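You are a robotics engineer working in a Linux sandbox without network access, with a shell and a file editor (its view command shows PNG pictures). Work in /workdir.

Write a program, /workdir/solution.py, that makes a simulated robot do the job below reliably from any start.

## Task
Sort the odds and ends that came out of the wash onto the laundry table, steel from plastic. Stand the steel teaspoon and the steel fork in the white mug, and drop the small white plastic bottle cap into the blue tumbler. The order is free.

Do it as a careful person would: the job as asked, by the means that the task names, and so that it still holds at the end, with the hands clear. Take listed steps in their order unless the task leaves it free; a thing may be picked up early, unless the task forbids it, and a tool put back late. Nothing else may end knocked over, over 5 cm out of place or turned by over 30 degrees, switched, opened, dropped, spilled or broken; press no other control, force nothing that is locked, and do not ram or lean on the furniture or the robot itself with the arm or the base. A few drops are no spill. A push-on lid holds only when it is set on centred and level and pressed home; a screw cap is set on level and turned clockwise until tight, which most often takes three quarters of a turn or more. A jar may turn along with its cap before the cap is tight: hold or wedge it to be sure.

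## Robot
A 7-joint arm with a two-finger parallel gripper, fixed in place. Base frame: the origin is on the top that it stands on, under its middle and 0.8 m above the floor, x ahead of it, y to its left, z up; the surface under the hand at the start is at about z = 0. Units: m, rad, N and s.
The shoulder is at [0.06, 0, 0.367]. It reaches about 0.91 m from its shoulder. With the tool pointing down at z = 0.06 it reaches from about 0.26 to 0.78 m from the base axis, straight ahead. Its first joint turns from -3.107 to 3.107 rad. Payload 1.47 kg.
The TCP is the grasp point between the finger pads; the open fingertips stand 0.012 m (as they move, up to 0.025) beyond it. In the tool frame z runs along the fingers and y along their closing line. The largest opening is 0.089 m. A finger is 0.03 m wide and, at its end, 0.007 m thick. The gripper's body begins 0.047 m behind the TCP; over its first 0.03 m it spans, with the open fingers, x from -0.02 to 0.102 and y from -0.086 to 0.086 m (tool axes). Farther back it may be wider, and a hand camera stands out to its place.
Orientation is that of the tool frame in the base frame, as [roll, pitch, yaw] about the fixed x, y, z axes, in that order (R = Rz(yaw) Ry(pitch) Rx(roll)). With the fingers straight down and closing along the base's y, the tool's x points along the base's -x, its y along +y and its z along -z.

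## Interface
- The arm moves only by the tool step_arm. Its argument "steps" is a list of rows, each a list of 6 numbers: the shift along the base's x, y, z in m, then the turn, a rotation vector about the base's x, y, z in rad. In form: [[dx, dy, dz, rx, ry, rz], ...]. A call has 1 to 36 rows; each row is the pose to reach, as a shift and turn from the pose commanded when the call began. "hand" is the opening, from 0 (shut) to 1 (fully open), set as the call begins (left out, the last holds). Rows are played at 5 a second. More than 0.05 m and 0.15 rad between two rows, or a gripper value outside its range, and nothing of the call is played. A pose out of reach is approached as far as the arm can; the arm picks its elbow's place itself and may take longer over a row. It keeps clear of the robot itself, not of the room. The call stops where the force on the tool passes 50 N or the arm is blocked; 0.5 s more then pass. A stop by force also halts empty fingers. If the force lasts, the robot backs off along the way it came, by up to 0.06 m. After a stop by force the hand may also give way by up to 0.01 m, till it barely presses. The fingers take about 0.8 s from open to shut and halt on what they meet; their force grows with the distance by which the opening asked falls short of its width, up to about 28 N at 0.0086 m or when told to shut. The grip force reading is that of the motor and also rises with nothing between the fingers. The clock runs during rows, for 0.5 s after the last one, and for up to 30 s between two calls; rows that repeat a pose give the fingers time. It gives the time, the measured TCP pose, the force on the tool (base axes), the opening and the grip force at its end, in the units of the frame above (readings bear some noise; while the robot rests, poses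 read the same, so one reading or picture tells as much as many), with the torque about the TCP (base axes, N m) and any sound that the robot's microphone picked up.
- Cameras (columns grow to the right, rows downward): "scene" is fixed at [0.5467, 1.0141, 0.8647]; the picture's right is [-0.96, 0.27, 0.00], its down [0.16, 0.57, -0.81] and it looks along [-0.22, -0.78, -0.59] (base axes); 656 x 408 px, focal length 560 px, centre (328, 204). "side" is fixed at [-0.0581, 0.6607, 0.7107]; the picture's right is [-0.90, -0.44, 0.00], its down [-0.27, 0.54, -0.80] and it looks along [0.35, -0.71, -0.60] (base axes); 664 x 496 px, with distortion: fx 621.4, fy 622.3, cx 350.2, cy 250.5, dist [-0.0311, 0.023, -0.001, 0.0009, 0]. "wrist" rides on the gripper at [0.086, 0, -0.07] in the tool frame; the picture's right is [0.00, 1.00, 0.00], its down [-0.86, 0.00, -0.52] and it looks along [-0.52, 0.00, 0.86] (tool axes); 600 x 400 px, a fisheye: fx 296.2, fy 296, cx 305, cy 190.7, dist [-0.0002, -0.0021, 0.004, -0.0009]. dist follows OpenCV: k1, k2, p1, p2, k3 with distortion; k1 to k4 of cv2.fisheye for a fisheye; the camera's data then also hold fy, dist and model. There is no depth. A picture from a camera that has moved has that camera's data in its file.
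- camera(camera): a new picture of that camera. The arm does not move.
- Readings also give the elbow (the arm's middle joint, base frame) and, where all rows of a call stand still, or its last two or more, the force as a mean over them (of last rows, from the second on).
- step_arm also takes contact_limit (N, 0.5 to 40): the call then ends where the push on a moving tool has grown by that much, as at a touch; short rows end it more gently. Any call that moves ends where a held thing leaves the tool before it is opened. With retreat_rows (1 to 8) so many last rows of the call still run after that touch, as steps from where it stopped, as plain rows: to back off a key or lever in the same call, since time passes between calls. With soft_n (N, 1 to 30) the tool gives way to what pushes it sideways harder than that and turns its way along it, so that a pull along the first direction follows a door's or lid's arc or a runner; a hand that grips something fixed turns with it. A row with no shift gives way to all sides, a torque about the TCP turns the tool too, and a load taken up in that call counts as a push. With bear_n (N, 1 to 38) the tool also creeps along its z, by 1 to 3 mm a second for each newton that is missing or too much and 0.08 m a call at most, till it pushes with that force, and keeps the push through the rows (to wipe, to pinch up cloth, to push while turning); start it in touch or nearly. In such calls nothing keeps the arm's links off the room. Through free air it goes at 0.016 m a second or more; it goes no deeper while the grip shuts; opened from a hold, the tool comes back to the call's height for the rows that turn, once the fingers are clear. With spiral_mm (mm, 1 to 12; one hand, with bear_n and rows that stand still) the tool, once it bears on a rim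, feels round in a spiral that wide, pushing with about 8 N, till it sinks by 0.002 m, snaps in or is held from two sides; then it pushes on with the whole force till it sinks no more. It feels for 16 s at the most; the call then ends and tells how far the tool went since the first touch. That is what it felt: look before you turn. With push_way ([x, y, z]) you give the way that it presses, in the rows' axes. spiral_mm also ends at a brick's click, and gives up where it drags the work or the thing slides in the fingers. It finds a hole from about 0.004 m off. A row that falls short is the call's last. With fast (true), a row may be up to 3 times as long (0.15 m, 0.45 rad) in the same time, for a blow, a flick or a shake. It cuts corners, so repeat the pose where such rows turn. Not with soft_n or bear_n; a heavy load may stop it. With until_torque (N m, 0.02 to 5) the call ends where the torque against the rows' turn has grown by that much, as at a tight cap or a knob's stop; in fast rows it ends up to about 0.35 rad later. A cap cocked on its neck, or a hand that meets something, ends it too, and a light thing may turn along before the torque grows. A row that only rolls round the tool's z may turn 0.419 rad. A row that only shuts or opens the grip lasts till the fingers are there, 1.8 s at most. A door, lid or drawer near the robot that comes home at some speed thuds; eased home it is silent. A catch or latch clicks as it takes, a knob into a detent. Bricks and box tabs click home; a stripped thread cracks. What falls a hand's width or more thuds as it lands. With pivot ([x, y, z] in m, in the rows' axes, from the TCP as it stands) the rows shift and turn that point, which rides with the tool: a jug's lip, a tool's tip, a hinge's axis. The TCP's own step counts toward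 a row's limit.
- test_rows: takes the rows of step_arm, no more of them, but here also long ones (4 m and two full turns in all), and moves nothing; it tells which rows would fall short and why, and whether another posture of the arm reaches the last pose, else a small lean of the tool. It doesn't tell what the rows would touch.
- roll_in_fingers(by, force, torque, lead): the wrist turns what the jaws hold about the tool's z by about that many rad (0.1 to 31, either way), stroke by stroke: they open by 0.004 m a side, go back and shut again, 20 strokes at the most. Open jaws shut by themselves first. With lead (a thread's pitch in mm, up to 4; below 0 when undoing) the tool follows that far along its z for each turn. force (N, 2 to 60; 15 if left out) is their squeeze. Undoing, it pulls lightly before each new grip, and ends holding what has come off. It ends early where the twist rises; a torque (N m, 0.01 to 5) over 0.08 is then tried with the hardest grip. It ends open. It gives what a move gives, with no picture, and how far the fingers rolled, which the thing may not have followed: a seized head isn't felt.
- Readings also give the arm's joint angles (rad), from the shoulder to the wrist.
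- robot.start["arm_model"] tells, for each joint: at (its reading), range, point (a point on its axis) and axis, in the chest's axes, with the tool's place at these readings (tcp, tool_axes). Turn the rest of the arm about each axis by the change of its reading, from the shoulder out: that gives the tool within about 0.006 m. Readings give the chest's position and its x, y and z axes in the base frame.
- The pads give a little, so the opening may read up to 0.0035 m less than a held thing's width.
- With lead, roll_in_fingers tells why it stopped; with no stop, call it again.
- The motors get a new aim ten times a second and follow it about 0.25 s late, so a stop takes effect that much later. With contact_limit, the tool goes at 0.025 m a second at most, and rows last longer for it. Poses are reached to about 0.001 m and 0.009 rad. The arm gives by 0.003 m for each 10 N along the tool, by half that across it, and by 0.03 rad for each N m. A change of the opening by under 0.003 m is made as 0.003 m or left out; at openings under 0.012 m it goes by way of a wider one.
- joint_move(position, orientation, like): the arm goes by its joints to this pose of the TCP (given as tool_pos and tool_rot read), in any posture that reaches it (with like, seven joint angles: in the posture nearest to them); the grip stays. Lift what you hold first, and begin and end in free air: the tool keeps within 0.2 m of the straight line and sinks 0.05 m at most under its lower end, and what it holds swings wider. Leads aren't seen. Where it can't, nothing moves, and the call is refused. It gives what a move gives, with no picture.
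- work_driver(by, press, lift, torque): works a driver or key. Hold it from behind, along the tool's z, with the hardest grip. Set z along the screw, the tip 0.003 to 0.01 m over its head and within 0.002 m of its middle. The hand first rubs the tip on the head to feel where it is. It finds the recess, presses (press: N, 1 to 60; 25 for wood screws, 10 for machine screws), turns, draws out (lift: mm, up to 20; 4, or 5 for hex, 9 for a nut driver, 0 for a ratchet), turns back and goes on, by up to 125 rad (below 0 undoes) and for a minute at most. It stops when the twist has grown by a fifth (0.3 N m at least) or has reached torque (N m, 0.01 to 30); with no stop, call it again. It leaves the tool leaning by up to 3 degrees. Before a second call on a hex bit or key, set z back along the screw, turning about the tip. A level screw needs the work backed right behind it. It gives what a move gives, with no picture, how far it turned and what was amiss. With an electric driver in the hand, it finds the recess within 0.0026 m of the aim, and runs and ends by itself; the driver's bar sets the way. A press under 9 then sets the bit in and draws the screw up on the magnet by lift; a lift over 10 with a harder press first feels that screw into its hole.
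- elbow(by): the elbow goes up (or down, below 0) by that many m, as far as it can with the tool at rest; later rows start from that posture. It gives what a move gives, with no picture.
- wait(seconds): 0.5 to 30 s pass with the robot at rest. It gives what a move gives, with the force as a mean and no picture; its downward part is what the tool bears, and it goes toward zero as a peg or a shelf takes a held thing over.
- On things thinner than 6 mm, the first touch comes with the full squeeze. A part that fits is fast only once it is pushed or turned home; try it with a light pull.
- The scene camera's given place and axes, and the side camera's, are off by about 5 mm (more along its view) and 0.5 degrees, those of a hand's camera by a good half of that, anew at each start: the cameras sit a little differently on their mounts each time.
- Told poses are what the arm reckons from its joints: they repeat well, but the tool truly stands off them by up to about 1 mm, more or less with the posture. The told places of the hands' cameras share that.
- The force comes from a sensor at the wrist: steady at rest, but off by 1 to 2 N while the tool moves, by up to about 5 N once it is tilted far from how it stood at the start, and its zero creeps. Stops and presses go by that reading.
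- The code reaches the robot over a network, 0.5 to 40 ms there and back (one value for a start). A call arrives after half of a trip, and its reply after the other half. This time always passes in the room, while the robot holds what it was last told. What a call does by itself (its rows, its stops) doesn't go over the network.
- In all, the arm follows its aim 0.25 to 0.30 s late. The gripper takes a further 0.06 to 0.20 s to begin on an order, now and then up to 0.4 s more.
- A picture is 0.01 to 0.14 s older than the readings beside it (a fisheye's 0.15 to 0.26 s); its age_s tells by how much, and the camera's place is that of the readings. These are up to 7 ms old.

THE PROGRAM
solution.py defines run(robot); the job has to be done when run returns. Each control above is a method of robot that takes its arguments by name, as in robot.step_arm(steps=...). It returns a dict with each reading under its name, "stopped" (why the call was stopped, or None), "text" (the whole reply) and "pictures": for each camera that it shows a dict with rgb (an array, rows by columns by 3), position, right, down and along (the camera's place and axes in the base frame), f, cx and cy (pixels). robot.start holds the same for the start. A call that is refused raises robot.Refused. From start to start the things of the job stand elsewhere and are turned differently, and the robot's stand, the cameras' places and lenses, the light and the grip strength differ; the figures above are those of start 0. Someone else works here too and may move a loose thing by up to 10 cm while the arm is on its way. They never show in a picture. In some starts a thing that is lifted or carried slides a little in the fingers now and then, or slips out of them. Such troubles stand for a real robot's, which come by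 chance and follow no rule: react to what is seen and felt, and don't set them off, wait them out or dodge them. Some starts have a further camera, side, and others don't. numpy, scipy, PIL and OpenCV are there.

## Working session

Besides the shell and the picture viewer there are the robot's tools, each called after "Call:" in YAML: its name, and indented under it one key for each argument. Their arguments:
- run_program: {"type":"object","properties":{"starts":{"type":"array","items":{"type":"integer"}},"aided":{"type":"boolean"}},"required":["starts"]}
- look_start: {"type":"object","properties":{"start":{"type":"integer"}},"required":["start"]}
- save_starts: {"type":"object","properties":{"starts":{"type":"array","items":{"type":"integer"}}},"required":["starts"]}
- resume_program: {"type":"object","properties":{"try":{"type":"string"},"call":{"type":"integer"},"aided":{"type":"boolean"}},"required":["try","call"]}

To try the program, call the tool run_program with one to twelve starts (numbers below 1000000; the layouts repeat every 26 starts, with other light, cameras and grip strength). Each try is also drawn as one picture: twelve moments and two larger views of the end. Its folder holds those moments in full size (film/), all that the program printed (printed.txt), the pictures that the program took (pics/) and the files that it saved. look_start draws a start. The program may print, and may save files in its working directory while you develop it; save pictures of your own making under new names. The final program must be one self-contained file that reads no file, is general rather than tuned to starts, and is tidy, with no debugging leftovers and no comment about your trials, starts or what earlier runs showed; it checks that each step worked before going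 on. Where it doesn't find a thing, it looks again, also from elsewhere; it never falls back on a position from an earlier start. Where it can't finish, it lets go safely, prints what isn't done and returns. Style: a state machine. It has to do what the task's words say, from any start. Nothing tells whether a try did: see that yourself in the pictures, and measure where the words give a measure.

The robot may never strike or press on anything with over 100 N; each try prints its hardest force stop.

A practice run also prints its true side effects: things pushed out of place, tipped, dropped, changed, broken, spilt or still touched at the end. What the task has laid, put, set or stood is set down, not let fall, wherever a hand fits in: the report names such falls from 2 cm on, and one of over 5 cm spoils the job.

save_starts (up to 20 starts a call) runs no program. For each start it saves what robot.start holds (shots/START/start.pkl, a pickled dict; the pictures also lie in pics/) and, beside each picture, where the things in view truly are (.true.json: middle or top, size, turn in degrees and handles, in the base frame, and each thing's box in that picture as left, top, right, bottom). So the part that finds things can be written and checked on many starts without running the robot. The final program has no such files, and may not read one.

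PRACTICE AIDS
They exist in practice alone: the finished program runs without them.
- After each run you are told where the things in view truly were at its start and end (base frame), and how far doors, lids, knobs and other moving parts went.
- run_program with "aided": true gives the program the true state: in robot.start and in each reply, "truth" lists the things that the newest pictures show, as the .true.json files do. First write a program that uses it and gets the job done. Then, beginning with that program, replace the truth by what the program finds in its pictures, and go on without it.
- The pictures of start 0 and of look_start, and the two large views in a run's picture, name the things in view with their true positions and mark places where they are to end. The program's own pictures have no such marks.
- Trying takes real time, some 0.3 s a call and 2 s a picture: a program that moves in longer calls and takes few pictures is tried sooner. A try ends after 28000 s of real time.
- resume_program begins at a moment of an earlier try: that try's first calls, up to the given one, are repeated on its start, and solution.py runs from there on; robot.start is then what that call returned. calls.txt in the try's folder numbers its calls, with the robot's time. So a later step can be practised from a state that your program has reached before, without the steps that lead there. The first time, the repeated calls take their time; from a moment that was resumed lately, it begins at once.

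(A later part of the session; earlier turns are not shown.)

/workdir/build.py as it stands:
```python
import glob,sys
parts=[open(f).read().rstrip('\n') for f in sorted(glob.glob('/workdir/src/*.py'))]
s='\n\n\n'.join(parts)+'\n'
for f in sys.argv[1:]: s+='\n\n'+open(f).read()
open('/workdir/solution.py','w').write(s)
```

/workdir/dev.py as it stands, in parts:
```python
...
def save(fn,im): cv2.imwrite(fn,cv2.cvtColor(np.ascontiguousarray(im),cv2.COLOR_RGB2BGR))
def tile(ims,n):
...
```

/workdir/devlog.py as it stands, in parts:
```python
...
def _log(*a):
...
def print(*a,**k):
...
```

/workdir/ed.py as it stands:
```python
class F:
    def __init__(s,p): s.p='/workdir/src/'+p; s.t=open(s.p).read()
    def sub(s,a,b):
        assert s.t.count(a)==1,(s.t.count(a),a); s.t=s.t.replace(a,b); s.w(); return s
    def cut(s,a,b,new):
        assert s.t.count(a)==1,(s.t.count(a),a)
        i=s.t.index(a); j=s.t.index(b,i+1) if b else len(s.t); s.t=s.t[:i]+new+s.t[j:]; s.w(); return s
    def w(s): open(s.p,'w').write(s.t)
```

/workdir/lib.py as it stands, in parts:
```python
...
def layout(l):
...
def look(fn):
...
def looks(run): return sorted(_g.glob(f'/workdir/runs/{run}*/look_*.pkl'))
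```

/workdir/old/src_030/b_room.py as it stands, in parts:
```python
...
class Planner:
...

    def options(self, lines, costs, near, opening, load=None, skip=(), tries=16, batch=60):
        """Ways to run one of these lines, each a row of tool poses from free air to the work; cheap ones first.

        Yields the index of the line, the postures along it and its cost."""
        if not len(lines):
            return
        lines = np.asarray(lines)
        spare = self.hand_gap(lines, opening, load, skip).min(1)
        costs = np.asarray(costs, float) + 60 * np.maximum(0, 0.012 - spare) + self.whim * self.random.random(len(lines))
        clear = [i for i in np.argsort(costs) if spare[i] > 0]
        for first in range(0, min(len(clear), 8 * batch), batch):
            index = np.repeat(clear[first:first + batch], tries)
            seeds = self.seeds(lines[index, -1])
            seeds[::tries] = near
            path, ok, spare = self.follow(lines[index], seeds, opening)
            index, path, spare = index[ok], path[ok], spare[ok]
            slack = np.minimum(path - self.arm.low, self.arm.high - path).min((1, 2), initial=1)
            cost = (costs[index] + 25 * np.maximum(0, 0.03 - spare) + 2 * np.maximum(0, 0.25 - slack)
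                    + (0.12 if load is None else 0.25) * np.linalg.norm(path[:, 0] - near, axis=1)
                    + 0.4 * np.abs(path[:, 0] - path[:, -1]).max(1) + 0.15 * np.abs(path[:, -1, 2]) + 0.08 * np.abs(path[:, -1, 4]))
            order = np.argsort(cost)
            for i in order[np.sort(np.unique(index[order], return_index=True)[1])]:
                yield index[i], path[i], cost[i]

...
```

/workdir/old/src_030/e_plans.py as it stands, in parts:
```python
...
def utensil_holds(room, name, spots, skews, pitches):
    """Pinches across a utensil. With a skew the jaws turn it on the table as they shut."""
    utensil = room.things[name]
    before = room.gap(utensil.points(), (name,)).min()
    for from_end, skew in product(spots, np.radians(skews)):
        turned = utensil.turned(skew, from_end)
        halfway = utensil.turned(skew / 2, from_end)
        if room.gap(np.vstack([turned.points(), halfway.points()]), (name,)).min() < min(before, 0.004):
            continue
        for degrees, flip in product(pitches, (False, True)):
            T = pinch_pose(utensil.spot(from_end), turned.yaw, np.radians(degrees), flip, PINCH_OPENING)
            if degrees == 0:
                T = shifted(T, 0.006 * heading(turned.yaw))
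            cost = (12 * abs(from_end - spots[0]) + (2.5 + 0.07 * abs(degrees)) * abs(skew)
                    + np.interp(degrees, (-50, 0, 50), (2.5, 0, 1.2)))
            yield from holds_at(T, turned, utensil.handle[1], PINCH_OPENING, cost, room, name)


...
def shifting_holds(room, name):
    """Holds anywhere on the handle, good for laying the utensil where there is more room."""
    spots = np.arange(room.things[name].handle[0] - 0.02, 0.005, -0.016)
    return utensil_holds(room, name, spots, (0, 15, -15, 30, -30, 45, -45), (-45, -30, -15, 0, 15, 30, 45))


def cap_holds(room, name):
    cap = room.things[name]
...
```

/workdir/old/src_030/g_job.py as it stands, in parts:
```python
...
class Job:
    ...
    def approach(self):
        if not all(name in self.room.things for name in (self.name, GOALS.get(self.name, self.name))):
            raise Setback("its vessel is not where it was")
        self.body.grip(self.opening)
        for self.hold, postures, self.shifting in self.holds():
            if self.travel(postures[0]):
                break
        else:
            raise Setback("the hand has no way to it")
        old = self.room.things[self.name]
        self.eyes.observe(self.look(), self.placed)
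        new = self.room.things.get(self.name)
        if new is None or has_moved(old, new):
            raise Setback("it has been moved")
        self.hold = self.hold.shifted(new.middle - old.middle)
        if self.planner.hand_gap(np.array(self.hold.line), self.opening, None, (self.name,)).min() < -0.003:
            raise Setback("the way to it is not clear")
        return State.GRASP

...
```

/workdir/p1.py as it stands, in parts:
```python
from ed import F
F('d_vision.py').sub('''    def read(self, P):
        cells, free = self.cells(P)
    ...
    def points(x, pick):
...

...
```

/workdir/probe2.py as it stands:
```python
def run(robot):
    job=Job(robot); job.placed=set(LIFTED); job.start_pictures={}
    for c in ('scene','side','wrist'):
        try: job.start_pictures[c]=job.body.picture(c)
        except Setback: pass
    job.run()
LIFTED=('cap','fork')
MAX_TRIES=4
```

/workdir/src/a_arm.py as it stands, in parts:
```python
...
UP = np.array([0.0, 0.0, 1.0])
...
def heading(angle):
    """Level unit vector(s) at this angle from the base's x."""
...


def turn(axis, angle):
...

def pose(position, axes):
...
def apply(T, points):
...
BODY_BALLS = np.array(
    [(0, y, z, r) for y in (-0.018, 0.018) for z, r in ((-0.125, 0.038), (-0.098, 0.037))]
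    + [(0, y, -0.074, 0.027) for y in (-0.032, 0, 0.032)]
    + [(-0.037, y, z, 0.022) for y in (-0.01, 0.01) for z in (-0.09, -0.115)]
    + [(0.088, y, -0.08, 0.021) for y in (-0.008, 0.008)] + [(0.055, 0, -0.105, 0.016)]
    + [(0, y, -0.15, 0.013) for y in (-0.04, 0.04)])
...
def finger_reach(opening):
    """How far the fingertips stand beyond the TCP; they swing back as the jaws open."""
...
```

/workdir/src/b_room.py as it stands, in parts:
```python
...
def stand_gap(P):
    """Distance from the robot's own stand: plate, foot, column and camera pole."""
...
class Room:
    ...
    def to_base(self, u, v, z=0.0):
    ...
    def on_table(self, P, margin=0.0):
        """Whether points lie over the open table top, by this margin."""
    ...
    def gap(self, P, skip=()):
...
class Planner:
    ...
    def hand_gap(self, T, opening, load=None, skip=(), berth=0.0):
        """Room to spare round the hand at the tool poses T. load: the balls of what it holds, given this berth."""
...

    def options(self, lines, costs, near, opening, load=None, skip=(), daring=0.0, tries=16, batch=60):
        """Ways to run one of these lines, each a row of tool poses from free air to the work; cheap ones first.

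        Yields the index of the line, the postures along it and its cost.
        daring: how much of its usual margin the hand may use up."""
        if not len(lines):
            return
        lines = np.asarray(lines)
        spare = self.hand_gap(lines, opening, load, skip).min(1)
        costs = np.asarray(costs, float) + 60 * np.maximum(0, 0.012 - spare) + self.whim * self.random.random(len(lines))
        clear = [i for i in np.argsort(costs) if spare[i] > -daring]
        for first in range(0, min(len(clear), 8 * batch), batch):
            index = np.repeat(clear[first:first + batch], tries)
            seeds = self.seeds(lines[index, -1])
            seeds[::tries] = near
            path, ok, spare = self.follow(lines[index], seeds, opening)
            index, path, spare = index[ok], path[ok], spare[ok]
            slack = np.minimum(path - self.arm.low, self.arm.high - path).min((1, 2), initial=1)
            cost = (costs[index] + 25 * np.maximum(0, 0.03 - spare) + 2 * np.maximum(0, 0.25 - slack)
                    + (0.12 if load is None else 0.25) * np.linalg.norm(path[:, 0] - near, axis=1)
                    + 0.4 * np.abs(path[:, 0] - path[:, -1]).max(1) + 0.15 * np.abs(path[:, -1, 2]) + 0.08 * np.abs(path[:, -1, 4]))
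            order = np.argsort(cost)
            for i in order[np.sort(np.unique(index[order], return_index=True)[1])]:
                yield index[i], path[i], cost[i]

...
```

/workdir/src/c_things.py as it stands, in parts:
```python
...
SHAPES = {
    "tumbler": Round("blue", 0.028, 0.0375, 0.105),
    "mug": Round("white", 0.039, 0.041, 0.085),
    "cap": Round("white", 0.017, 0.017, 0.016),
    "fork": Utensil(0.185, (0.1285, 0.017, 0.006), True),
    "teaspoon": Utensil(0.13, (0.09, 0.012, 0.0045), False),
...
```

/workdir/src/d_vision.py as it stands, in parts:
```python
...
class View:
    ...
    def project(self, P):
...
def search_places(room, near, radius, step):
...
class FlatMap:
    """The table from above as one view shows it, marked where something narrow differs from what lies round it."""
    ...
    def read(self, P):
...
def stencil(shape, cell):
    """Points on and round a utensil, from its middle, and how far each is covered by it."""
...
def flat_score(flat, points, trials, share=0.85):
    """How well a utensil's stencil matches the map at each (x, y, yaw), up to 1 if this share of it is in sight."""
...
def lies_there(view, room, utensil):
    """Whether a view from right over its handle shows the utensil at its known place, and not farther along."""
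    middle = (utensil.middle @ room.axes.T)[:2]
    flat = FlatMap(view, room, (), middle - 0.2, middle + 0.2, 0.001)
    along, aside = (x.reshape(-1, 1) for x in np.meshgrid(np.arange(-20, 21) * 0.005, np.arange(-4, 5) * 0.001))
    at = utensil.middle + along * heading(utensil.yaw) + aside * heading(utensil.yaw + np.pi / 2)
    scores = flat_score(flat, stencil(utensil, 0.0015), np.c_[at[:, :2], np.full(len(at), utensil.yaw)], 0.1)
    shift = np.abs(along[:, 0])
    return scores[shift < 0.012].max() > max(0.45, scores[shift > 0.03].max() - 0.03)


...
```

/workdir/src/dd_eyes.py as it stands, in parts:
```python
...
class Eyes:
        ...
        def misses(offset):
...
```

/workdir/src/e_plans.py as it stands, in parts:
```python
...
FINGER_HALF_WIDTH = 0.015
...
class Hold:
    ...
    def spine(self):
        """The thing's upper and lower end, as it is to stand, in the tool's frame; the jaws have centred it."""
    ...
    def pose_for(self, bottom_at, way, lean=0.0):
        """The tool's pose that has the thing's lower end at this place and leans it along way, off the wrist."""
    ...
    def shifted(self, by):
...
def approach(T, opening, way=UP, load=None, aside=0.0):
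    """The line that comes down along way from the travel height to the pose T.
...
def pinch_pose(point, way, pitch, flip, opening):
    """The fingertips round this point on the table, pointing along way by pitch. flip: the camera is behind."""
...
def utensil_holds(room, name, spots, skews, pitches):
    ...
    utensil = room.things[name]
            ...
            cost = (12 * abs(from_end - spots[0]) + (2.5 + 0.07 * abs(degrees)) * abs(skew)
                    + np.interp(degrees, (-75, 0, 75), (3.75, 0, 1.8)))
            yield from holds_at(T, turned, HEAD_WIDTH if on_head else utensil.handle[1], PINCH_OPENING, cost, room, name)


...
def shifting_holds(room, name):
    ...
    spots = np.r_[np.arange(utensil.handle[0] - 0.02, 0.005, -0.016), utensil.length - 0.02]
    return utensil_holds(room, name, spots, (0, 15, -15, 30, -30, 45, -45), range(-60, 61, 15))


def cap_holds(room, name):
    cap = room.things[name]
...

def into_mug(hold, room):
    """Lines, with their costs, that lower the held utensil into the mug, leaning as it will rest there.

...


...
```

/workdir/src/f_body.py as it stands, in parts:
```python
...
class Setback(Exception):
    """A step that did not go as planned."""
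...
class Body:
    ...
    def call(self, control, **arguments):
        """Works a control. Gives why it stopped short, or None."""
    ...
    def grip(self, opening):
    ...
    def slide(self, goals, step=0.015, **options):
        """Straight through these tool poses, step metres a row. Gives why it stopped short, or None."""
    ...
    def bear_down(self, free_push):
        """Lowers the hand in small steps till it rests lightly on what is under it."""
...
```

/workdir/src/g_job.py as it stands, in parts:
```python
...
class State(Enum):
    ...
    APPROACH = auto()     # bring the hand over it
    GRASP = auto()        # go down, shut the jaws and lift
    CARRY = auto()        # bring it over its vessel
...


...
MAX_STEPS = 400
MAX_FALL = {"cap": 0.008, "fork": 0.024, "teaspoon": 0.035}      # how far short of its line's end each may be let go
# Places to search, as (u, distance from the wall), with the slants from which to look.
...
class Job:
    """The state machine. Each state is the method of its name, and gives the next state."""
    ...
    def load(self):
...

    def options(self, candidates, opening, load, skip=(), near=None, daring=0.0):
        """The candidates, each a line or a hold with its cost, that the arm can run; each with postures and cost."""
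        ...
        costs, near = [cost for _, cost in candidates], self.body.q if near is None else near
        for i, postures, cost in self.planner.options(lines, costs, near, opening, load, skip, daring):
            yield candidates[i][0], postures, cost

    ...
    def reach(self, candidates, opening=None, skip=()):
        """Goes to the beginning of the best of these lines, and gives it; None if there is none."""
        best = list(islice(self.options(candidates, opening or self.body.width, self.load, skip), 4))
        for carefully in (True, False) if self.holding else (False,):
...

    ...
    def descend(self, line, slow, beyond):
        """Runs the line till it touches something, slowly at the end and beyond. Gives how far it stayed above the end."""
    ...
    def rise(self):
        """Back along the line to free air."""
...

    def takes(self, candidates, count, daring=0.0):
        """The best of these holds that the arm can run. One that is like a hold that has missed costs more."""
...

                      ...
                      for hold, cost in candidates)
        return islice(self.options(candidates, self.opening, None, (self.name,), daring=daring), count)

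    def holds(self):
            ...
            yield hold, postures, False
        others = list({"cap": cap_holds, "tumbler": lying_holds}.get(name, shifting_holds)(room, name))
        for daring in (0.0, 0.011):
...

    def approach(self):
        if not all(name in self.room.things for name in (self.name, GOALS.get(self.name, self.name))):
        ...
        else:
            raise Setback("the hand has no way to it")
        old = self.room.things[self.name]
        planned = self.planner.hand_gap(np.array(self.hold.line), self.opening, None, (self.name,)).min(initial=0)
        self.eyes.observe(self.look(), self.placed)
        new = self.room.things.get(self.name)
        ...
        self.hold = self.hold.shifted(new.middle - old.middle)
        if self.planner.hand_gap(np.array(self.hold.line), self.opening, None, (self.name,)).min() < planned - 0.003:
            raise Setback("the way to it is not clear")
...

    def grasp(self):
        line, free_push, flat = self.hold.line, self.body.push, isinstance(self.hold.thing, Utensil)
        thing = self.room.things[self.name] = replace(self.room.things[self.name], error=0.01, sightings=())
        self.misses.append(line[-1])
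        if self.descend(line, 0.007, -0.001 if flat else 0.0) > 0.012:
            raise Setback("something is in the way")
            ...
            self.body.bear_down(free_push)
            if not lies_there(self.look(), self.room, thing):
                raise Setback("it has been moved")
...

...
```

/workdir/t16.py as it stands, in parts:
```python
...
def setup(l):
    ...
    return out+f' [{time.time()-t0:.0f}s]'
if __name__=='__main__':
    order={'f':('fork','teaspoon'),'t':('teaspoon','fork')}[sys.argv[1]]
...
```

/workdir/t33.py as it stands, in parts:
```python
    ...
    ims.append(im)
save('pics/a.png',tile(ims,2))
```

```bash
cd /workdir && cp old/src_030/e_plans.py src/e_plans.py && cat > e1.py <<'EOF'
from ed import F
f=F('b_room.py')
f.sub('skip=(), daring=0.0, tries','skip=(), tries')
f.sub('''and its cost.
        daring: how much of its usual margin the hand may use up."""''','''and its cost."""''')
f.sub('spare[i] > -daring','spare[i] > 0')
f=F('g_job.py')
f.sub('near=None, daring=0.0','near=None').sub('load, skip, daring)','load, skip)').sub('count, daring=0.0','count').sub(', daring=daring)',')')
f.cut('        others = list({"cap"','    def approach(self):','''        others = {"cap": cap_holds, "tumbler": lying_holds}.get(name, shifting_holds)
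        for hold, postures, _ in self.takes(others(room, name), 4):
            yield hold, postures, name != "cap"

''')
f.sub('''        planned = self.planner.hand_gap(np.array(self.hold.line), self.opening, None, (self.name,)).min(initial=0)
''','').sub('< planned - 0.003','< -0.003')
f.sub('''        else:
            raise Setback("the hand has no way to it")
''','''        else:
            return State.DRAG
''')
f.sub('''    def grasp(self):''','''    def drag(self):
        thing, free_push = self.room.things[self.name], self.body.push
        self.body.grip(0.0)
        line = None if thing.is_vessel else self.reach(drags(self.room, self.name), skip=(self.name,))
        if not line:
            raise Setback("the hand has no way to it")
        middle = len(line) // 2
        if self.descend(line[:middle], 0.007, 0.0) > 0.008:
            raise Setback("something is in the way")
        self.body.bear_down(free_push)
        shift = line[middle + 1][:3, 3] - line[middle - 1][:3, 3]
        self.room.things[self.name] = replace(thing, at=tuple(thing.at + shift[:2]), error=0.03, sightings=())
        if not self.body.slide([shifted(self.body.tool, shift)], step=0.004, bear_n=4, push_way=[0, 0, -1]):
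            self.way_out = line[middle + 2:]
        self.rise()
        return State.CHOOSE

    def grasp(self):''')
f.sub('''    GRASP = auto() ''','''    DRAG = auto()         # pull it with the fingertips out of a place too tight for a grasp
    GRASP = auto() ''')
f=F('e_plans.py')
f.sub('''(-45, -30, -15, 0, 15, 30, 45))


def cap_holds''','''range(-60, 61, 15))


def cap_holds''')
f.sub('''np.interp(degrees, (-50, 0, 50), (2.5, 0, 1.2)))''','''np.interp(degrees, (-75, 0, 75), (3.75, 0, 1.8)))''')
f.sub('''def into_mug(hold, room):''','''def drags(room, name):
    """Lines that set the shut fingertips on a flat thing, draw it toward more room and rise again."""
    thing = room.things[name]
    if isinstance(thing, Utensil):
        spots = thing.spot(np.linspace(0.012, thing.length - 0.015, 6)) + 0.002 * UP
    else:
        spots = [thing.grip_spot + thing.points()[:, 2].max() * UP]
    for spot in spots:
        shifts = 0.06 * heading(np.arange(12) * np.pi / 6)
        swept = thing.points() + shifts[:, None, None] * np.linspace(0, 1, 5)[:, None, None]
        gaps = room.gap(swept, (name,)).min(-1)
        free = (gaps.min(1) > np.minimum(gaps[:, 0], 0.006) - 0.001) & room.on_table(swept[:, -1]).all(1)
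        gains = room.gap(spot + shifts + 0.08 * UP, (name,)) - room.gap(spot + 0.08 * UP, (name,))
        best = [i for i in np.argsort(-gains) if free[i] and gains[i] > 0.015][:4]
        for way, degrees, side in product(np.radians(np.arange(0, 360, 20)), range(0, 61, 15), range(4)):
            R = pinch_pose(spot, way, np.radians(degrees), False, 0.0)[:3, :3] @ turn(UP, side * np.pi / 2)
            edge = -np.sign(R[2, :2].round(2)) * (FINGER_HALF_WIDTH, 0.007)
            T = pose(spot - R @ np.r_[edge, finger_reach(0.0)], R)
            if stand_gap(apply(T, BODY_BALLS[:, :3])).min() > 0.02:
                for i in best:
                    line = approach(T, 0.0, -R[:, 2]) + [shifted(T, shifts[i] / 2)]
                    yield line + approach(shifted(T, shifts[i]), 0.0, UP - 0.3 * R[:, 2])[::-1], 0.01 * degrees - 20 * gains[i]


def into_mug(hold, room):''')
EOF
python e1.py; cat > t35.py <<'EOF'
from t16 import *
def why(a):
    l,name,at,yaw=a
    job=setup(l); room=job.room; room.things=layout(l)|{'mug':room.things['mug'],'tumbler':room.things['tumbler']}
    room.things[name]=replace(SHAPES[name],at=at,**({} if name=='cap' else dict(yaw=np.radians(yaw)))); job.name=name; P=job.planner; t0=time.time()
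    C=list(drags(room,name)); t1=time.time(); o=next(job.options(C,0.0,None,(name,)),None)
    return l,name,len(C),'%.0f+%.0fs'%(t1-t0,time.time()-t1),o and (o[0][5][:3,3],o[0][5][:3,2],o[0][7][:3,3]-o[0][5][:3,3],round(o[2],2))
if __name__=='__main__':
  with Pool(2) as p:
    for r in p.imap(why,[(23,'teaspoon',(0.091,-0.103),-119),(4,'teaspoon',(0.155,-0.024),49),(15,'teaspoon',(0.146,0.14),81),(21,'teaspoon',(0.283,0.045),4),(24,'cap',(0.48,-0.107),0),(10,'teaspoon',(0.104,0.109),-35),(15,'teaspoon',(0.129,0.113),81)]): print(*r)
EOF
OMP_NUM_THREADS=1 python t35.py
```

```text
23 teaspoon 904 0+1s (array([ 0.066, -0.146,  0.033]), array([-0.25 ,  0.433, -0.866]), array([ 0.03 , -0.052,  0.   ]), np.float64(0.88))
4 teaspoon 1271 0+1s (array([ 0.173, -0.002,  0.033]), array([-0.5  ,  0.   , -0.866]), array([0.06, 0.  , 0.  ]), np.float64(-0.42))
15 teaspoon 1050 0+1s (array([0.16 , 0.149, 0.026]), array([-0.707,  0.   , -0.707]), array([0.06, 0.  , 0.  ]), np.float64(-0.47))
21 teaspoon 4842 1+3s (array([0.312, 0.047, 0.028]), array([ 0.,  0., -1.]), array([0.03 , 0.052, 0.   ]), np.float64(0.02))
24 cap 1080 0+1s (array([ 0.48 , -0.108,  0.045]), array([ 0.087, -0.492, -0.866]), array([0.03 , 0.052, 0.   ]), np.float64(0.99))
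10 teaspoon 352 0+0s None
15 teaspoon 812 0+1s (array([0.149, 0.162, 0.026]), array([-0.707,  0.   , -0.707]), array([0.06, 0.  , 0.  ]), np.float64(0.15))
```

```bash
cd /workdir; python build.py devlog.py probe2.py
```

```text
(no output)
```

Call:
resume_program:
  try: "030_start23"
  call: 124
  aided: true

```text
start 23: the program ran to its end; ended at 376 s after 117 calls; force stops 0; side effects: none; picture: runs/035_start23/film.png
truly, at the start (base frame, m): teaspoon middle [0.092, -0.195, 0.002], turned -118.0 degrees; fork middle [0.296, -0.222, 0.002], turned 51.0 degrees; bottle cap middle [0.046, -0.312, 0.008], turned -22.0 degrees; plastic tumbler middle [0.256, 0.062, 0.053], turned 125.0 degrees; laundry window casement middle [0.083, -0.499, 0.692], turned to 0.0 degrees (shut 0.0, open 70.0); clothes peg middle [-0.046, -0.363, 0.009], turned -177.0 degrees; peg jaw middle [-0.046, -0.354, 0.009], turned to -0.0 degrees (shut 0.0, open 18.0); peg jaw middle [-0.046, -0.331, 0.009], turned to -0.0 degrees (shut 0.0, open 18.0); clothes peg middle [-0.046, -0.322, 0.009], turned -3.0 degrees; peg jaw middle [-0.046, -0.3, 0.009], turned to -0.0 degrees (shut 0.0, open 18.0); clothes peg middle [-0.046, -0.291, 0.009], turned 4.0 degrees; clothes peg middle [-0.046, -0.27, 0.009], turned -176.0 degrees; peg jaw middle [-0.046, -0.261, 0.009], turned to -0.0 degrees (shut 0.0, open 18.0)
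truly, at the end (base frame, m): teaspoon middle [0.121, -0.117, 0.002], turned -118.0 degrees; fork middle [0.457, -0.364, 0.077], turned 24.0 degrees; plastic tumbler middle [0.256, 0.062, 0.053], turned 125.0 degrees; enamel mug middle [0.469, -0.347, 0.043], turned 152.0 degrees
truly, parts that move: laundry window casement turns from 0 (shut) to 70 (open) degrees: 0 at the start, 0 to 0 on the way, 0 at the end; peg jaw turns from 0 (shut) to 18 (open) degrees: -0 at the start, -0 to -0 on the way, -0 at the end; peg jaw turns from 0 (shut) to 18 (open) degrees: -0 at the start, -0 to -0 on the way, -0 at the end; peg jaw turns from 0 (shut) to 18 (open) degrees: -0 at the start, -0 to -0 on the way, -0 at the end; peg jaw turns from 0 (shut) to 18 (open) degrees: -0 at the start, -0 to -0 on the way, -0 at the end; peg jaw turns from 0 (shut) to 18 (open) degrees: -0 at the start, -0 to -0 on the way, -0 at the end; peg jaw turns from 0 (shut) to 18 (open) degrees: -0 at the start, -0 to -0 on the way, -0 at the end; peg jaw turns from 0 (shut) to 18 (open) degrees: -0 at the start, -0 to -0 on the way, -0 at the end
teaspoon, grasp: it has been moved
teaspoon, grasp: it has been moved
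teaspoon, grasp: it has been moved
The cap is in the tumbler.
Not done: the teaspoon was not seen to be in the mug.
```

```bash
cd /workdir && grep -E "STATE (drag|grasp|set_d|carry|deliver|verify)|SETBACK|NOTE|HOLD|step_arm|MOVED" runs/035_start23/log.txt | cut -c1-190 | head -50
```

```text
   NOTE standing fork 0.55 lean 36 true lean 39 z 0.077 d=[0.4023 3.1791 3.4497]
  28 step_arm 0.3707865168539326 cl= t=221.9 p=[ 0.124  -0.1507  0.1527] f=[-0.6 -1.   0.4] m=[ 0.08 -0.09 -0.05] w=0.0328 g=0.0   
STATE drag teaspoon [73s]
  29 step_arm 0.0 cl= t=223.5 p=[ 0.124  -0.1507  0.1527] f=[-0.6 -1.1  0.4] m=[ 0.09 -0.09 -0.05] w=0.0 g=18.9   
  31 step_arm  cl=3.5 t=231.8 p=[ 0.0679 -0.1444  0.0395] f=[-0.6 -1.3  1.1] m=[ 0.04 -0.12 -0.08] w=0.0 g=18.6   
  32 step_arm  cl=2.5 t=233.7 p=[ 0.0692 -0.1447  0.0335] f=[-0.9 -1.5  1.7] m=[ 0.09 -0.13 -0.1 ] w=0.0 g=19.3  TOUCH 
  33 step_arm  cl= t=235.0 p=[ 0.0692 -0.1447  0.0335] f=[-1.  -1.3  5.2] m=[ 0.11 -0.12 -0.1 ] w=0.0 g=17.5   
   MOVED teaspoon [0.091, -0.103, 0.002] -> [0.121, -0.117, 0.002] -118.0 0
  34 step_arm  cl= t=238.5 p=[ 0.1216 -0.1746  0.0311] f=[-0.7 -1.4  0.7] m=[ 0.09 -0.11 -0.1 ] w=0.0 g=18.7   
  35 step_arm  cl= t=241.1 p=[ 0.1256 -0.185   0.1472] f=[-0.4 -1.8  0.6] m=[ 0.14 -0.07 -0.09] w=0.0 g=18.8   
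   NOTE standing fork 0.55 lean 37 true lean 39 z 0.077 d=[2.1747 0.8565 2.618 ]
  48 step_arm 0.3707865168539326 cl= t=259.5 p=[ 0.1488 -0.1666  0.1526] f=[-0.4 -1.2  0.6] m=[ 0.1  -0.06 -0.04] w=0.0328 g=0.0   
   HOLD pitch 60B w=0.0120 shift=True spine=[-0.0323  0.     -0.0091  0.0327  0.      0.1035]
STATE grasp teaspoon [157s]
  55 step_arm  cl=3.5 t=278.5 p=[ 0.1464 -0.0889  0.0322] f=[0.7 0.6 0.5] m=[-0.02 -0.02  0.04] w=0.0328 g=0.0   
  56 step_arm  cl=2.5 t=280.0 p=[ 0.1475 -0.0889  0.0273] f=[0.4 0.7 0.5] m=[-0.03 -0.03  0.07] w=0.0328 g=0.1   
  57 step_arm  cl= t=281.4 p=[ 0.1474 -0.0888  0.026 ] f=[0.5 0.9 0.9] m=[-0.02 -0.08  0.08] w=0.0328 g=0.1   
  58 step_arm  cl= t=282.7 p=[ 0.1473 -0.0888  0.0254] f=[0.4 0.9 1.7] m=[-0.05 -0.03  0.07] w=0.0328 g=0.1   
  59 step_arm  cl= t=284.0 p=[ 0.1473 -0.0888  0.0253] f=[0.7 1.2 4.8] m=[-0.07 -0.02  0.08] w=0.0328 g=0.1   
   NOTE lies False
SETBACK teaspoon grasp it has been moved
  62 step_arm 0.3707865168539326 cl= t=285.9 p=[ 0.1473 -0.0888  0.0253] f=[0.9 1.2 4.8] m=[-0.08  0.    0.09] w=0.0328 g=0.0   
  63 step_arm  cl= t=290.0 p=[ 0.3179 -0.0399  0.1422] f=[0.  0.6 0.2] m=[-0.02 -0.03  0.06] w=0.0328 g=0.1   
   NOTE standing fork 0.54 lean 37 true lean 39 z 0.077 d=[0.468  1.7402 3.0905]
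  73 step_arm 0.3707865168539326 cl= t=301.9 p=[ 0.1732 -0.1458  0.1527] f=[ 0.4 -0.3  0.3] m=[ 0.01  0.04 -0.02] w=0.0328 g=0.0   
   HOLD pitch 60B w=0.0120 shift=True spine=[-0.0323  0.     -0.0091  0.0327  0.      0.1035]
STATE grasp teaspoon [215s]
  78 step_arm  cl=3.5 t=316.6 p=[ 0.1462 -0.089   0.0317] f=[0.5 0.6 0.5] m=[-0.02 -0.02  0.05] w=0.0328 g=0.1   
  79 step_arm  cl=2.5 t=317.9 p=[ 0.146  -0.0887  0.0261] f=[0.2 0.8 0.6] m=[-0.03 -0.05  0.08] w=0.0328 g=0.2   
  80 step_arm  cl= t=319.3 p=[ 0.1461 -0.0886  0.0262] f=[0.3 0.8 0.5] m=[-0.03 -0.04  0.08] w=0.0328 g=0.1   
  81 step_arm  cl= t=320.6 p=[ 0.146  -0.0887  0.0254] f=[-0.1  0.6  0.9] m=[-0.04 -0.01  0.07] w=0.0328 g=0.1   
  82 step_arm  cl= t=321.9 p=[ 0.146  -0.0886  0.0254] f=[0.6 0.9 4.6] m=[-0.05  0.02  0.08] w=0.0328 g=0.1   
   NOTE lies False
SETBACK teaspoon grasp it has been moved
  85 step_arm 0.3707865168539326 cl= t=323.8 p=[ 0.146  -0.0886  0.0254] f=[0.5 0.8 4.6] m=[-0.05  0.01  0.08] w=0.0328 g=0.0   
  86 step_arm  cl= t=327.9 p=[ 0.3179 -0.0402  0.1422] f=[0.3 0.8 0.5] m=[-0.04 -0.04  0.07] w=0.0328 g=0.1   
   NOTE standing fork 0.57 lean 37 true lean 39 z 0.077 d=[0.268  2.8136 3.0905]
  97 step_arm 0.3707865168539326 cl= t=342.9 p=[ 0.197  -0.1282  0.1447] f=[ 0.  -0.1  0.6] m=[-0.01 -0.04 -0.03] w=0.0328 g=0.0   
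   HOLD pitch 60B w=0.0120 shift=True spine=[-0.0323  0.     -0.0091  0.0327  0.      0.1035]
STATE grasp teaspoon [276s]
  103 step_arm  cl=3.5 t=359.1 p=[ 0.146  -0.0882  0.0315] f=[0.7 0.9 0.6] m=[-0.04 -0.02  0.08] w=0.0328 g=0.0   
  104 step_arm  cl=2.5 t=360.5 p=[ 0.147  -0.0882  0.0269] f=[0.4 0.9 0.2] m=[-0.05  0.02  0.08] w=0.0328 g=0.1   
  105 step_arm  cl= t=361.8 p=[ 0.1474 -0.0885  0.0259] f=[0.6 0.8 0.4] m=[-0.04  0.    0.07] w=0.0328 g=0.0   
  106 step_arm  cl= t=363.1 p=[ 0.1474 -0.0885  0.0255] f=[0.9 0.9 3.1] m=[-0.04  0.03  0.06] w=0.0328 g=0.0   
  107 step_arm  cl= t=364.4 p=[ 0.1474 -0.0885  0.0255] f=[0.8 1.  4.2] m=[-0.05  0.04  0.08] w=0.0328 g=0.1   
   NOTE lies False
SETBACK teaspoon grasp it has been moved
  110 step_arm 0.3707865168539326 cl= t=366.3 p=[ 0.1474 -0.0885  0.0255] f=[0.9 1.1 4.2] m=[-0.05  0.06  0.08] w=0.0328 g=0.0   
  111 step_arm  cl= t=370.3 p=[ 0.3176 -0.0392  0.1422] f=[0.1 0.6 0.3] m=[-0.03 -0.02  0.06] w=0.0328 g=0.0   
```

```bash
cd /workdir && cat > t36.py <<'EOF'
from lib import *
import sys,glob
ims=[]
for fn in [f for r in sys.argv[1:] for f in looks(r)]:
    d=pickle.load(open(fn,'rb'))
    if d['state']!='grasp': continue
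    v,room,d=look(fn); u=room.things[d['name']]; im=(v.rgb*(0.6+0.4*v.open[...,None])).astype(np.uint8)
    for p in v.project(u.points()): cv2.circle(im,tuple(p.round().astype(int).clip(-999,999).tolist()),2,(0,255,0),-1)
    middle = (u.middle @ room.axes.T)[:2]
    flat = FlatMap(v, room, (), middle - 0.2, middle + 0.2, 0.001)
    along, aside = (x.reshape(-1, 1) for x in np.meshgrid(np.arange(-20, 21) * 0.005, np.arange(-4, 5) * 0.001))
    at = u.middle + along * heading(u.yaw) + aside * heading(u.yaw + np.pi / 2)
    s = flat_score(flat, stencil(u, 0.0015), np.c_[at[:, :2], np.full(len(at), u.yaw)], 0.1); sh=np.abs(along[:,0])
    t='%s %.2f %.2f seen %.2f'%(fn[14:-4],s[sh<0.012].max(),s[sh>0.03].max(),flat.read(u.spot(np.linspace(0,u.length,20)))[:,1].mean()); print(t)
    cv2.putText(im,t,(5,25),0,0.7,(255,255,0),2); ims.append(cv2.resize(im,(420,280)))
save('pics/a.png',tile(ims[:12],3))
EOF
OMP_NUM_THREADS=1 python t36.py 035 030
```

```text
035_start23/look_061 0.76 0.81 seen 0.31
035_start23/look_084 0.77 0.85 seen 0.35
035_start23/look_109 0.76 0.82 seen 0.33
030_start21/look_070 0.94 0.68 seen 0.90
030_start21/look_115 0.69 0.51 seen 0.90
030_start23/look_075 0.68 0.48 seen 1.00
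030_start23/look_121 0.14 0.37 seen 1.00
030_start24/look_174 0.93 0.78 seen 0.70
030_start24/look_219 0.89 0.45 seen 1.00
030_start25/look_067 0.90 0.59 seen 0.95
030_start25/look_115 0.67 0.39 seen 1.00
```

View /workdir/pics/a.png

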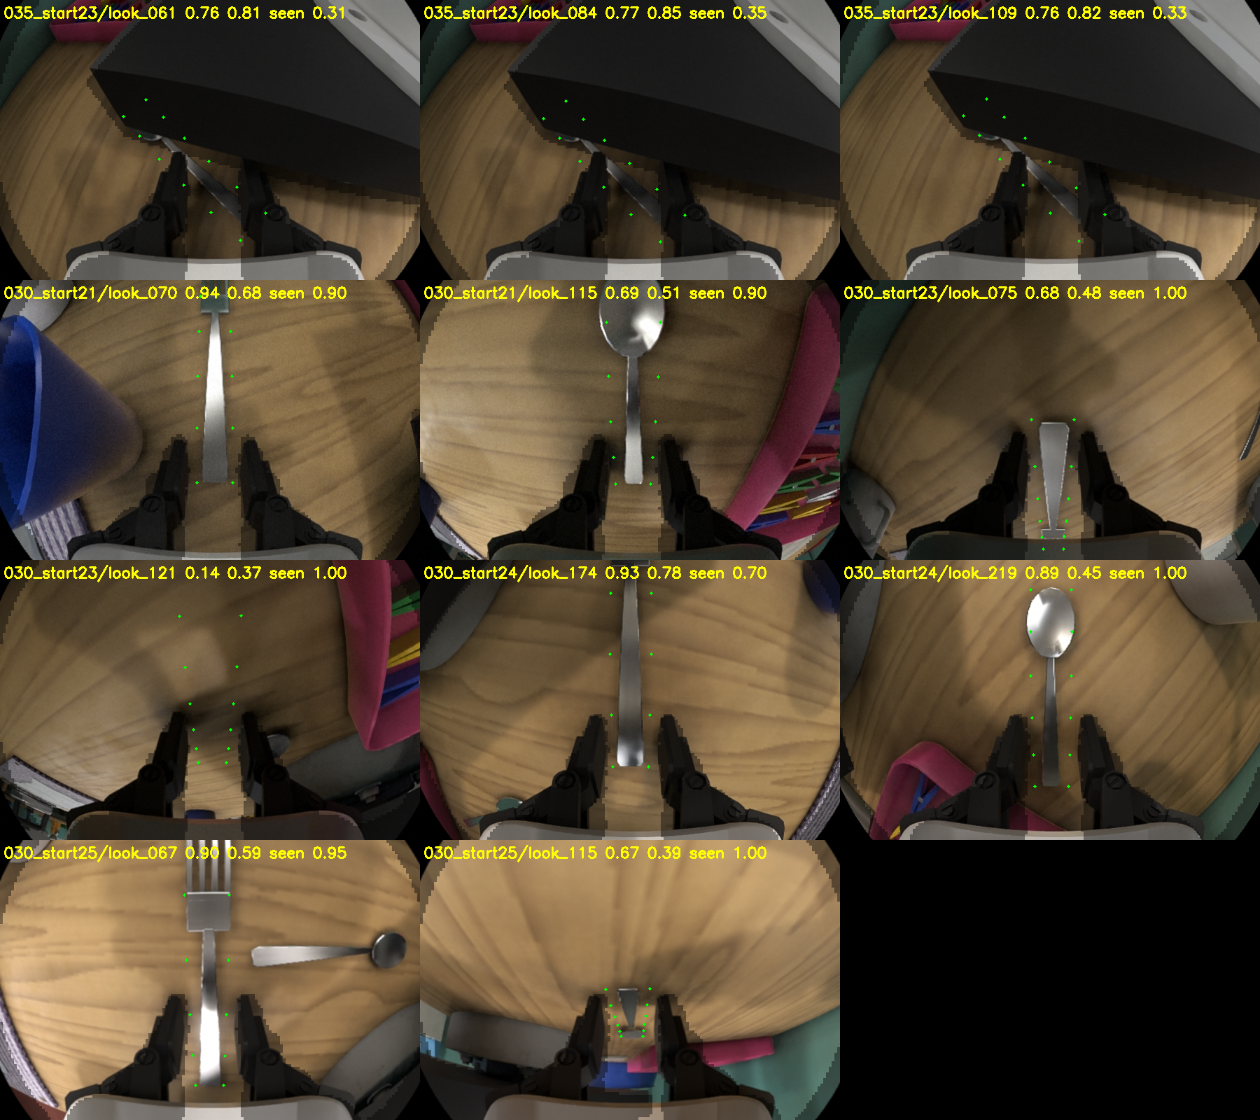

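```bash
cd /workdir && cat > e1.py <<'EOF'
from ed import F
F('d_vision.py').sub('scores[shift > 0.03].max() - 0.03)','scores[shift > 0.03].max() - 0.2)')
f=F('g_job.py')
f.sub('''        self.misses.append(line[-1])
''','''        found_again = any(np.linalg.norm((line[-1] - miss)[:3, 3]) < 0.03 for miss in self.misses)
        self.misses.append(line[-1])
''').sub('if not lies_there(self.look(), self.room, thing):','if not (found_again or lies_there(self.look(), self.room, thing)):')
EOF
python e1.py; python build.py devlog.py probe2.py
```

```text
(no output)
```

Call:
resume_program:
  try: "035_start23"
  call: 159
  aided: true

```text
start 23: the program ran to its end; ended at 482 s after 146 calls; force stops 0; side effects: none; picture: runs/036_start23/film.png
truly, at the start (base frame, m): teaspoon middle [0.092, -0.195, 0.002], turned -118.0 degrees; fork middle [0.296, -0.222, 0.002], turned 51.0 degrees; bottle cap middle [0.046, -0.312, 0.008], turned -22.0 degrees; plastic tumbler middle [0.256, 0.062, 0.053], turned 125.0 degrees; laundry window casement middle [0.083, -0.499, 0.692], turned to 0.0 degrees (shut 0.0, open 70.0); clothes peg middle [-0.046, -0.363, 0.009], turned -177.0 degrees; peg jaw middle [-0.046, -0.354, 0.009], turned to -0.0 degrees (shut 0.0, open 18.0); peg jaw middle [-0.046, -0.331, 0.009], turned to -0.0 degrees (shut 0.0, open 18.0); clothes peg middle [-0.046, -0.322, 0.009], turned -3.0 degrees; peg jaw middle [-0.046, -0.3, 0.009], turned to -0.0 degrees (shut 0.0, open 18.0); clothes peg middle [-0.046, -0.291, 0.009], turned 4.0 degrees; clothes peg middle [-0.046, -0.27, 0.009], turned -176.0 degrees; peg jaw middle [-0.046, -0.261, 0.009], turned to -0.0 degrees (shut 0.0, open 18.0)
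truly, at the end (base frame, m): teaspoon middle [0.481, -0.346, 0.069], turned 92.0 degrees; fork middle [0.459, -0.367, 0.078], turned 21.0 degrees; plastic tumbler middle [0.256, 0.062, 0.053], turned 125.0 degrees; enamel mug middle [0.469, -0.347, 0.043], turned 152.0 degrees
truly, parts that move: laundry window casement turns from 0 (shut) to 70 (open) degrees: 0 at the start, 0 to 0 on the way, 0 at the end; peg jaw turns from 0 (shut) to 18 (open) degrees: -0 at the start, -0 to -0 on the way, -0 at the end; peg jaw turns from 0 (shut) to 18 (open) degrees: -0 at the start, -0 to -0 on the way, -0 at the end; peg jaw turns from 0 (shut) to 18 (open) degrees: -0 at the start, -0 to -0 on the way, -0 at the end; peg jaw turns from 0 (shut) to 18 (open) degrees: -0 at the start, -0 to -0 on the way, -0 at the end; peg jaw turns from 0 (shut) to 18 (open) degrees: -0 at the start, -0 to -0 on the way, -0 at the end; peg jaw turns from 0 (shut) to 18 (open) degrees: -0 at the start, -0 to -0 on the way, -0 at the end; peg jaw turns from 0 (shut) to 18 (open) degrees: -0 at the start, -0 to -0 on the way, -0 at the end
teaspoon, grasp: the jaws shut to 0.0000 m, not to 0.0120 m
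teaspoon, grasp: the jaws shut to 0.0000 m, not to 0.0120 m
The cap is in the tumbler.
The fork is in the mug.
```

```bash
cd /workdir && grep -E "STATE (drag|grasp|set_d|carry|deliver|verify)|SETBACK|NOTE|HOLD|MOVED|SLID" runs/036_start23/log.txt | cut -c1-190 | head -50
```

```text
   NOTE standing fork 0.53 lean 37 true lean 39 z 0.077 d=[1.5622 1.0353 2.608 ]
   HOLD pitch 60B w=0.0120 shift=True spine=[-0.0323  0.     -0.0091  0.0327  0.      0.1035]
STATE grasp teaspoon [73s]
   NOTE lies True
SETBACK teaspoon grasp the jaws shut to 0.0000 m, not to 0.0120 m
   NOTE standing fork 0.56 lean 36 true lean 39 z 0.077 d=[-0.0916  2.7894  3.4549]
   HOLD pitch 60B w=0.0120 shift=True spine=[-0.0323 -0.     -0.0091  0.0327  0.      0.1035]
STATE grasp teaspoon [140s]
SETBACK teaspoon grasp the jaws shut to 0.0000 m, not to 0.0120 m
   NOTE standing fork 0.56 lean 36 true lean 39 z 0.077 d=[0.6915 3.0333 3.4549]
   HOLD pitch 60B w=0.0120 shift=True spine=[-0.0323 -0.     -0.0091  0.0327  0.      0.1035]
STATE drag teaspoon [200s]
   MOVED teaspoon [0.116, -0.112, 0.002] -> [0.171, -0.112, 0.002] -125.0 0
   NOTE standing fork 0.57 lean 36 true lean 39 z 0.077 d=[-0.0596  1.4233  3.4497]
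   HOLD pitch 20B w=0.0120 shift=False spine=[-0.0256  0.      0.0188  0.0966  0.      0.0633]
STATE grasp teaspoon [287s]
   NOTE lies True
STATE carry teaspoon [311s]
STATE deliver teaspoon [339s]
STATE verify teaspoon [370s]
   NOTE standing fork 0.43 lean 21 true lean 38 z 0.078 d=[-12.3202   1.2273  14.3284]
   NOTE standing spoon 0.26 lean 21 true lean 9 z 0.069 d=[-18.4815 -29.8022  -2.2169]
```

```bash
cd /workdir && cat > e1.py <<'EOF'
from ed import F
F('e_plans.py').sub('range(-60, 61, 15))','range(-45, 46, 15))').sub('(-75, 0, 75), (3.75, 0, 1.8)','(-50, 0, 50), (2.5, 0, 1.2)')
EOF
python e1.py; grep -h "SETBACK" runs/0{18,19,2[0-9],30}*/log.txt | sed 's/[0-9.]\+ m//g' | cut -c1-110 | sort | uniq -c | sort -rn; grep -l "MOVED \(mug\|tumbler\)" runs/0*/log.txt
```

```text
     18 SETBACK teaspoon inspect the teaspoon is not where it was
     12 SETBACK teaspoon verify it is not to be seen in the mug
     11 SETBACK fork verify it is not to be seen in the mug
      7 SETBACK teaspoon grasp the jaws shut to , not to 
      6 SETBACK teaspoon verify the mug is not where it was
      6 SETBACK teaspoon approach the hand has no way to it
      6 SETBACK fork deliver it got stuck on its way into the mug
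      4 SETBACK teaspoon deliver it slipped out of the fingers
      4 SETBACK fork grasp the jaws shut to , not to 
      3 SETBACK teaspoon carry the arm did not arrive: the held thing left the tool; the commanded pose is now the mea
      3 SETBACK teaspoon aim the mug is not where it was
      3 SETBACK cap grasp the jaws shut to , not to 
      3 SETBACK cap deliver the tumbler has been moved
      2 SETBACK teaspoon recover the hand did not arrive: out of reach
      2 SETBACK teaspoon approach it has been moved
      2 SETBACK fork grasp the hand did not arrive: stopped in row 9: the held thing left the tool; the commanded pose
      2 SETBACK fork grasp the hand did not arrive: stopped in row 5: the held thing left the tool; the commanded pose
      1 SETBACK teaspoon verify the arm did not arrive: the held thing left the tool; the commanded pose is now the me
      1 SETBACK teaspoon grasp the hand did not arrive: stopped in row 11: the held thing left the tool; the commanded
      1 SETBACK fork set_down the arm did not arrive: the held thing left the tool; the commanded pose is now the meas
      1 SETBACK fork inspect the fork is not where it was
      1 SETBACK fork grasp the hand did not arrive: stopped in row 4: the held thing left the tool; the commanded pose
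      1 SETBACK fork grasp something is in the way
      1 SETBACK fork carry the arm did not arrive: the held thing left the tool; the commanded pose is now the measure
      1 SETBACK cap verify it is not to be seen in the tumbler
      1 SETBACK cap search the arm did not arrive: the held thing left the tool; the commanded pose is now the measure
      1 SETBACK cap deliver the hand did not arrive: out of reach
      1 SETBACK cap carry the arm did not arrive: the held thing left the tool; the commanded pose is now the measured
runs/017_start3/log.txt
runs/020_start12/log.txt
```

View /workdir/runs/036_start23/film.png

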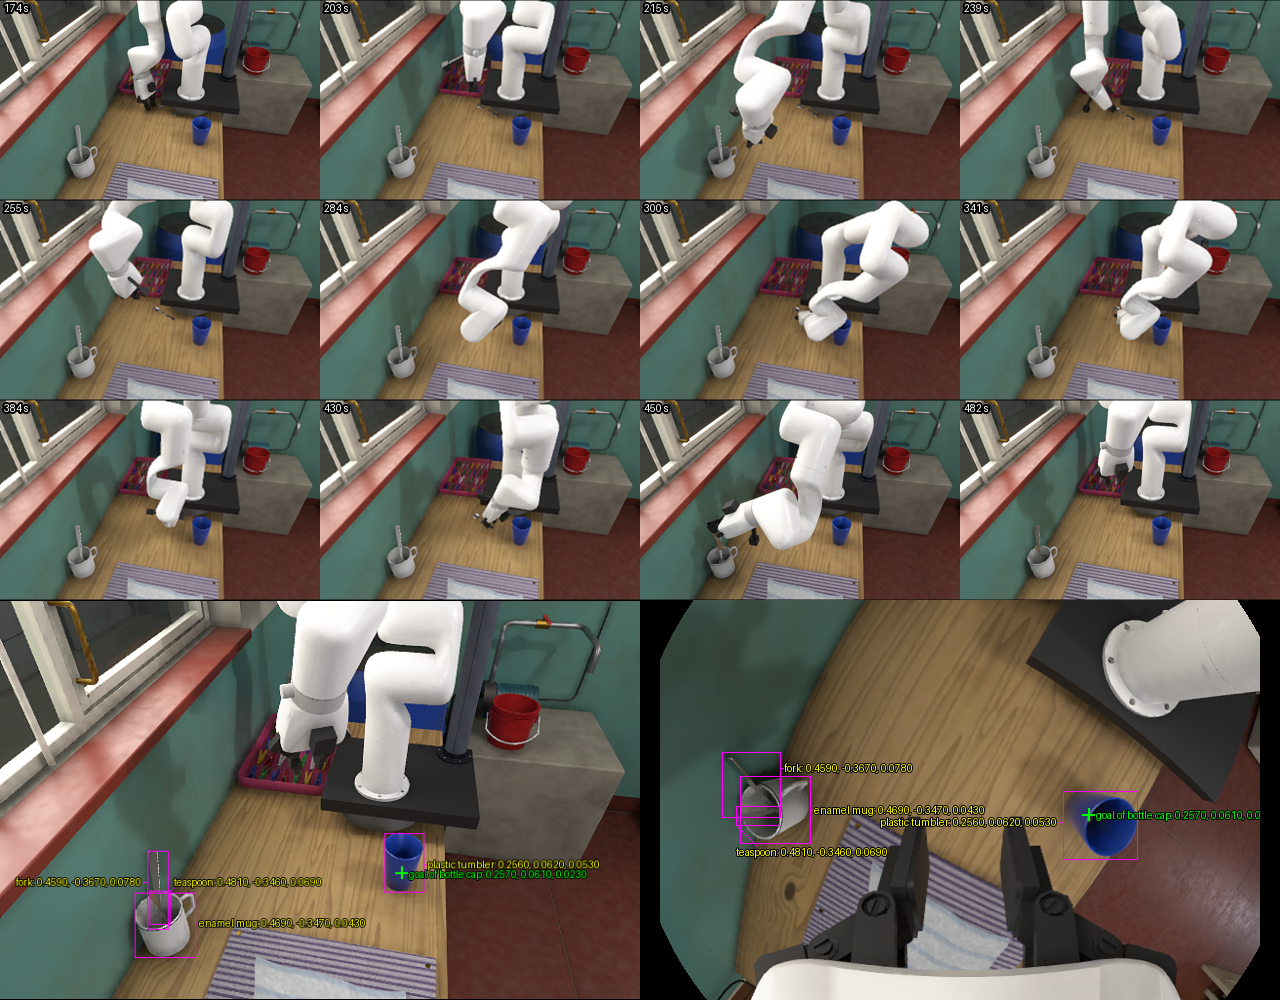

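```bash
cd /workdir && cat > probe3.py <<'EOF'
_carry=Job.carry
def _pc(self):
    k=_J['k']=_J.get('k',0)+1
    if self.name=='cap' and k<=3:
        room=self.room; mid=self.hold.spine.mean(0); lines=[]
        deg,z={1:(80,0.03),2:(55,0.14),3:(20,0.18)}[k]
        for at in search_places(room,room.to_base(0.27,room.wall-0.25)[:2],0.1,0.04):
            if room.gap(np.r_[at,0.05])<0.09: continue
            for way in np.radians(np.arange(0,360,30)):
                if k==1:
                    T=self.hold.pose_for(np.r_[at,0],way,np.radians(75)); T=shifted(T,np.r_[at,0.04]-apply(T,mid))
                    if T[2,2]>0: continue
                else:
                    R=pinch_pose((0,0),way,np.radians(deg),False,0.034)[:3,:3]; T=pose(np.r_[at,z]-R@mid,R)
                lines.append((approach(T,0.034,UP,self.hold.balls),0))
        line=self.reach(lines,self.opening)
        if not line: _log('NOTE no line'); return _pc(self)
        self.body.slide(line,contact_limit=3); self.way_out=line[-2::-1]
        self.body.grip(self.opening); self.body.call('wait',seconds=1); self.last_places['cap']=apply(self.body.tool,mid)*(1,1,0)
        self.holding=False; self.rise(); _log('NOTE dropped',k)
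        return State.CHOOSE
    return _carry(self)
Job.carry=_pc
_choose=Job.choose
def _ch(self):
    if 'cap' in self.placed or self.tries['cap']>=9: return None
    s=_choose(self); self.name='cap'; return s
Job.choose=_ch
EOF
python build.py devlog.py probe3.py
```

```text
(no output)
```

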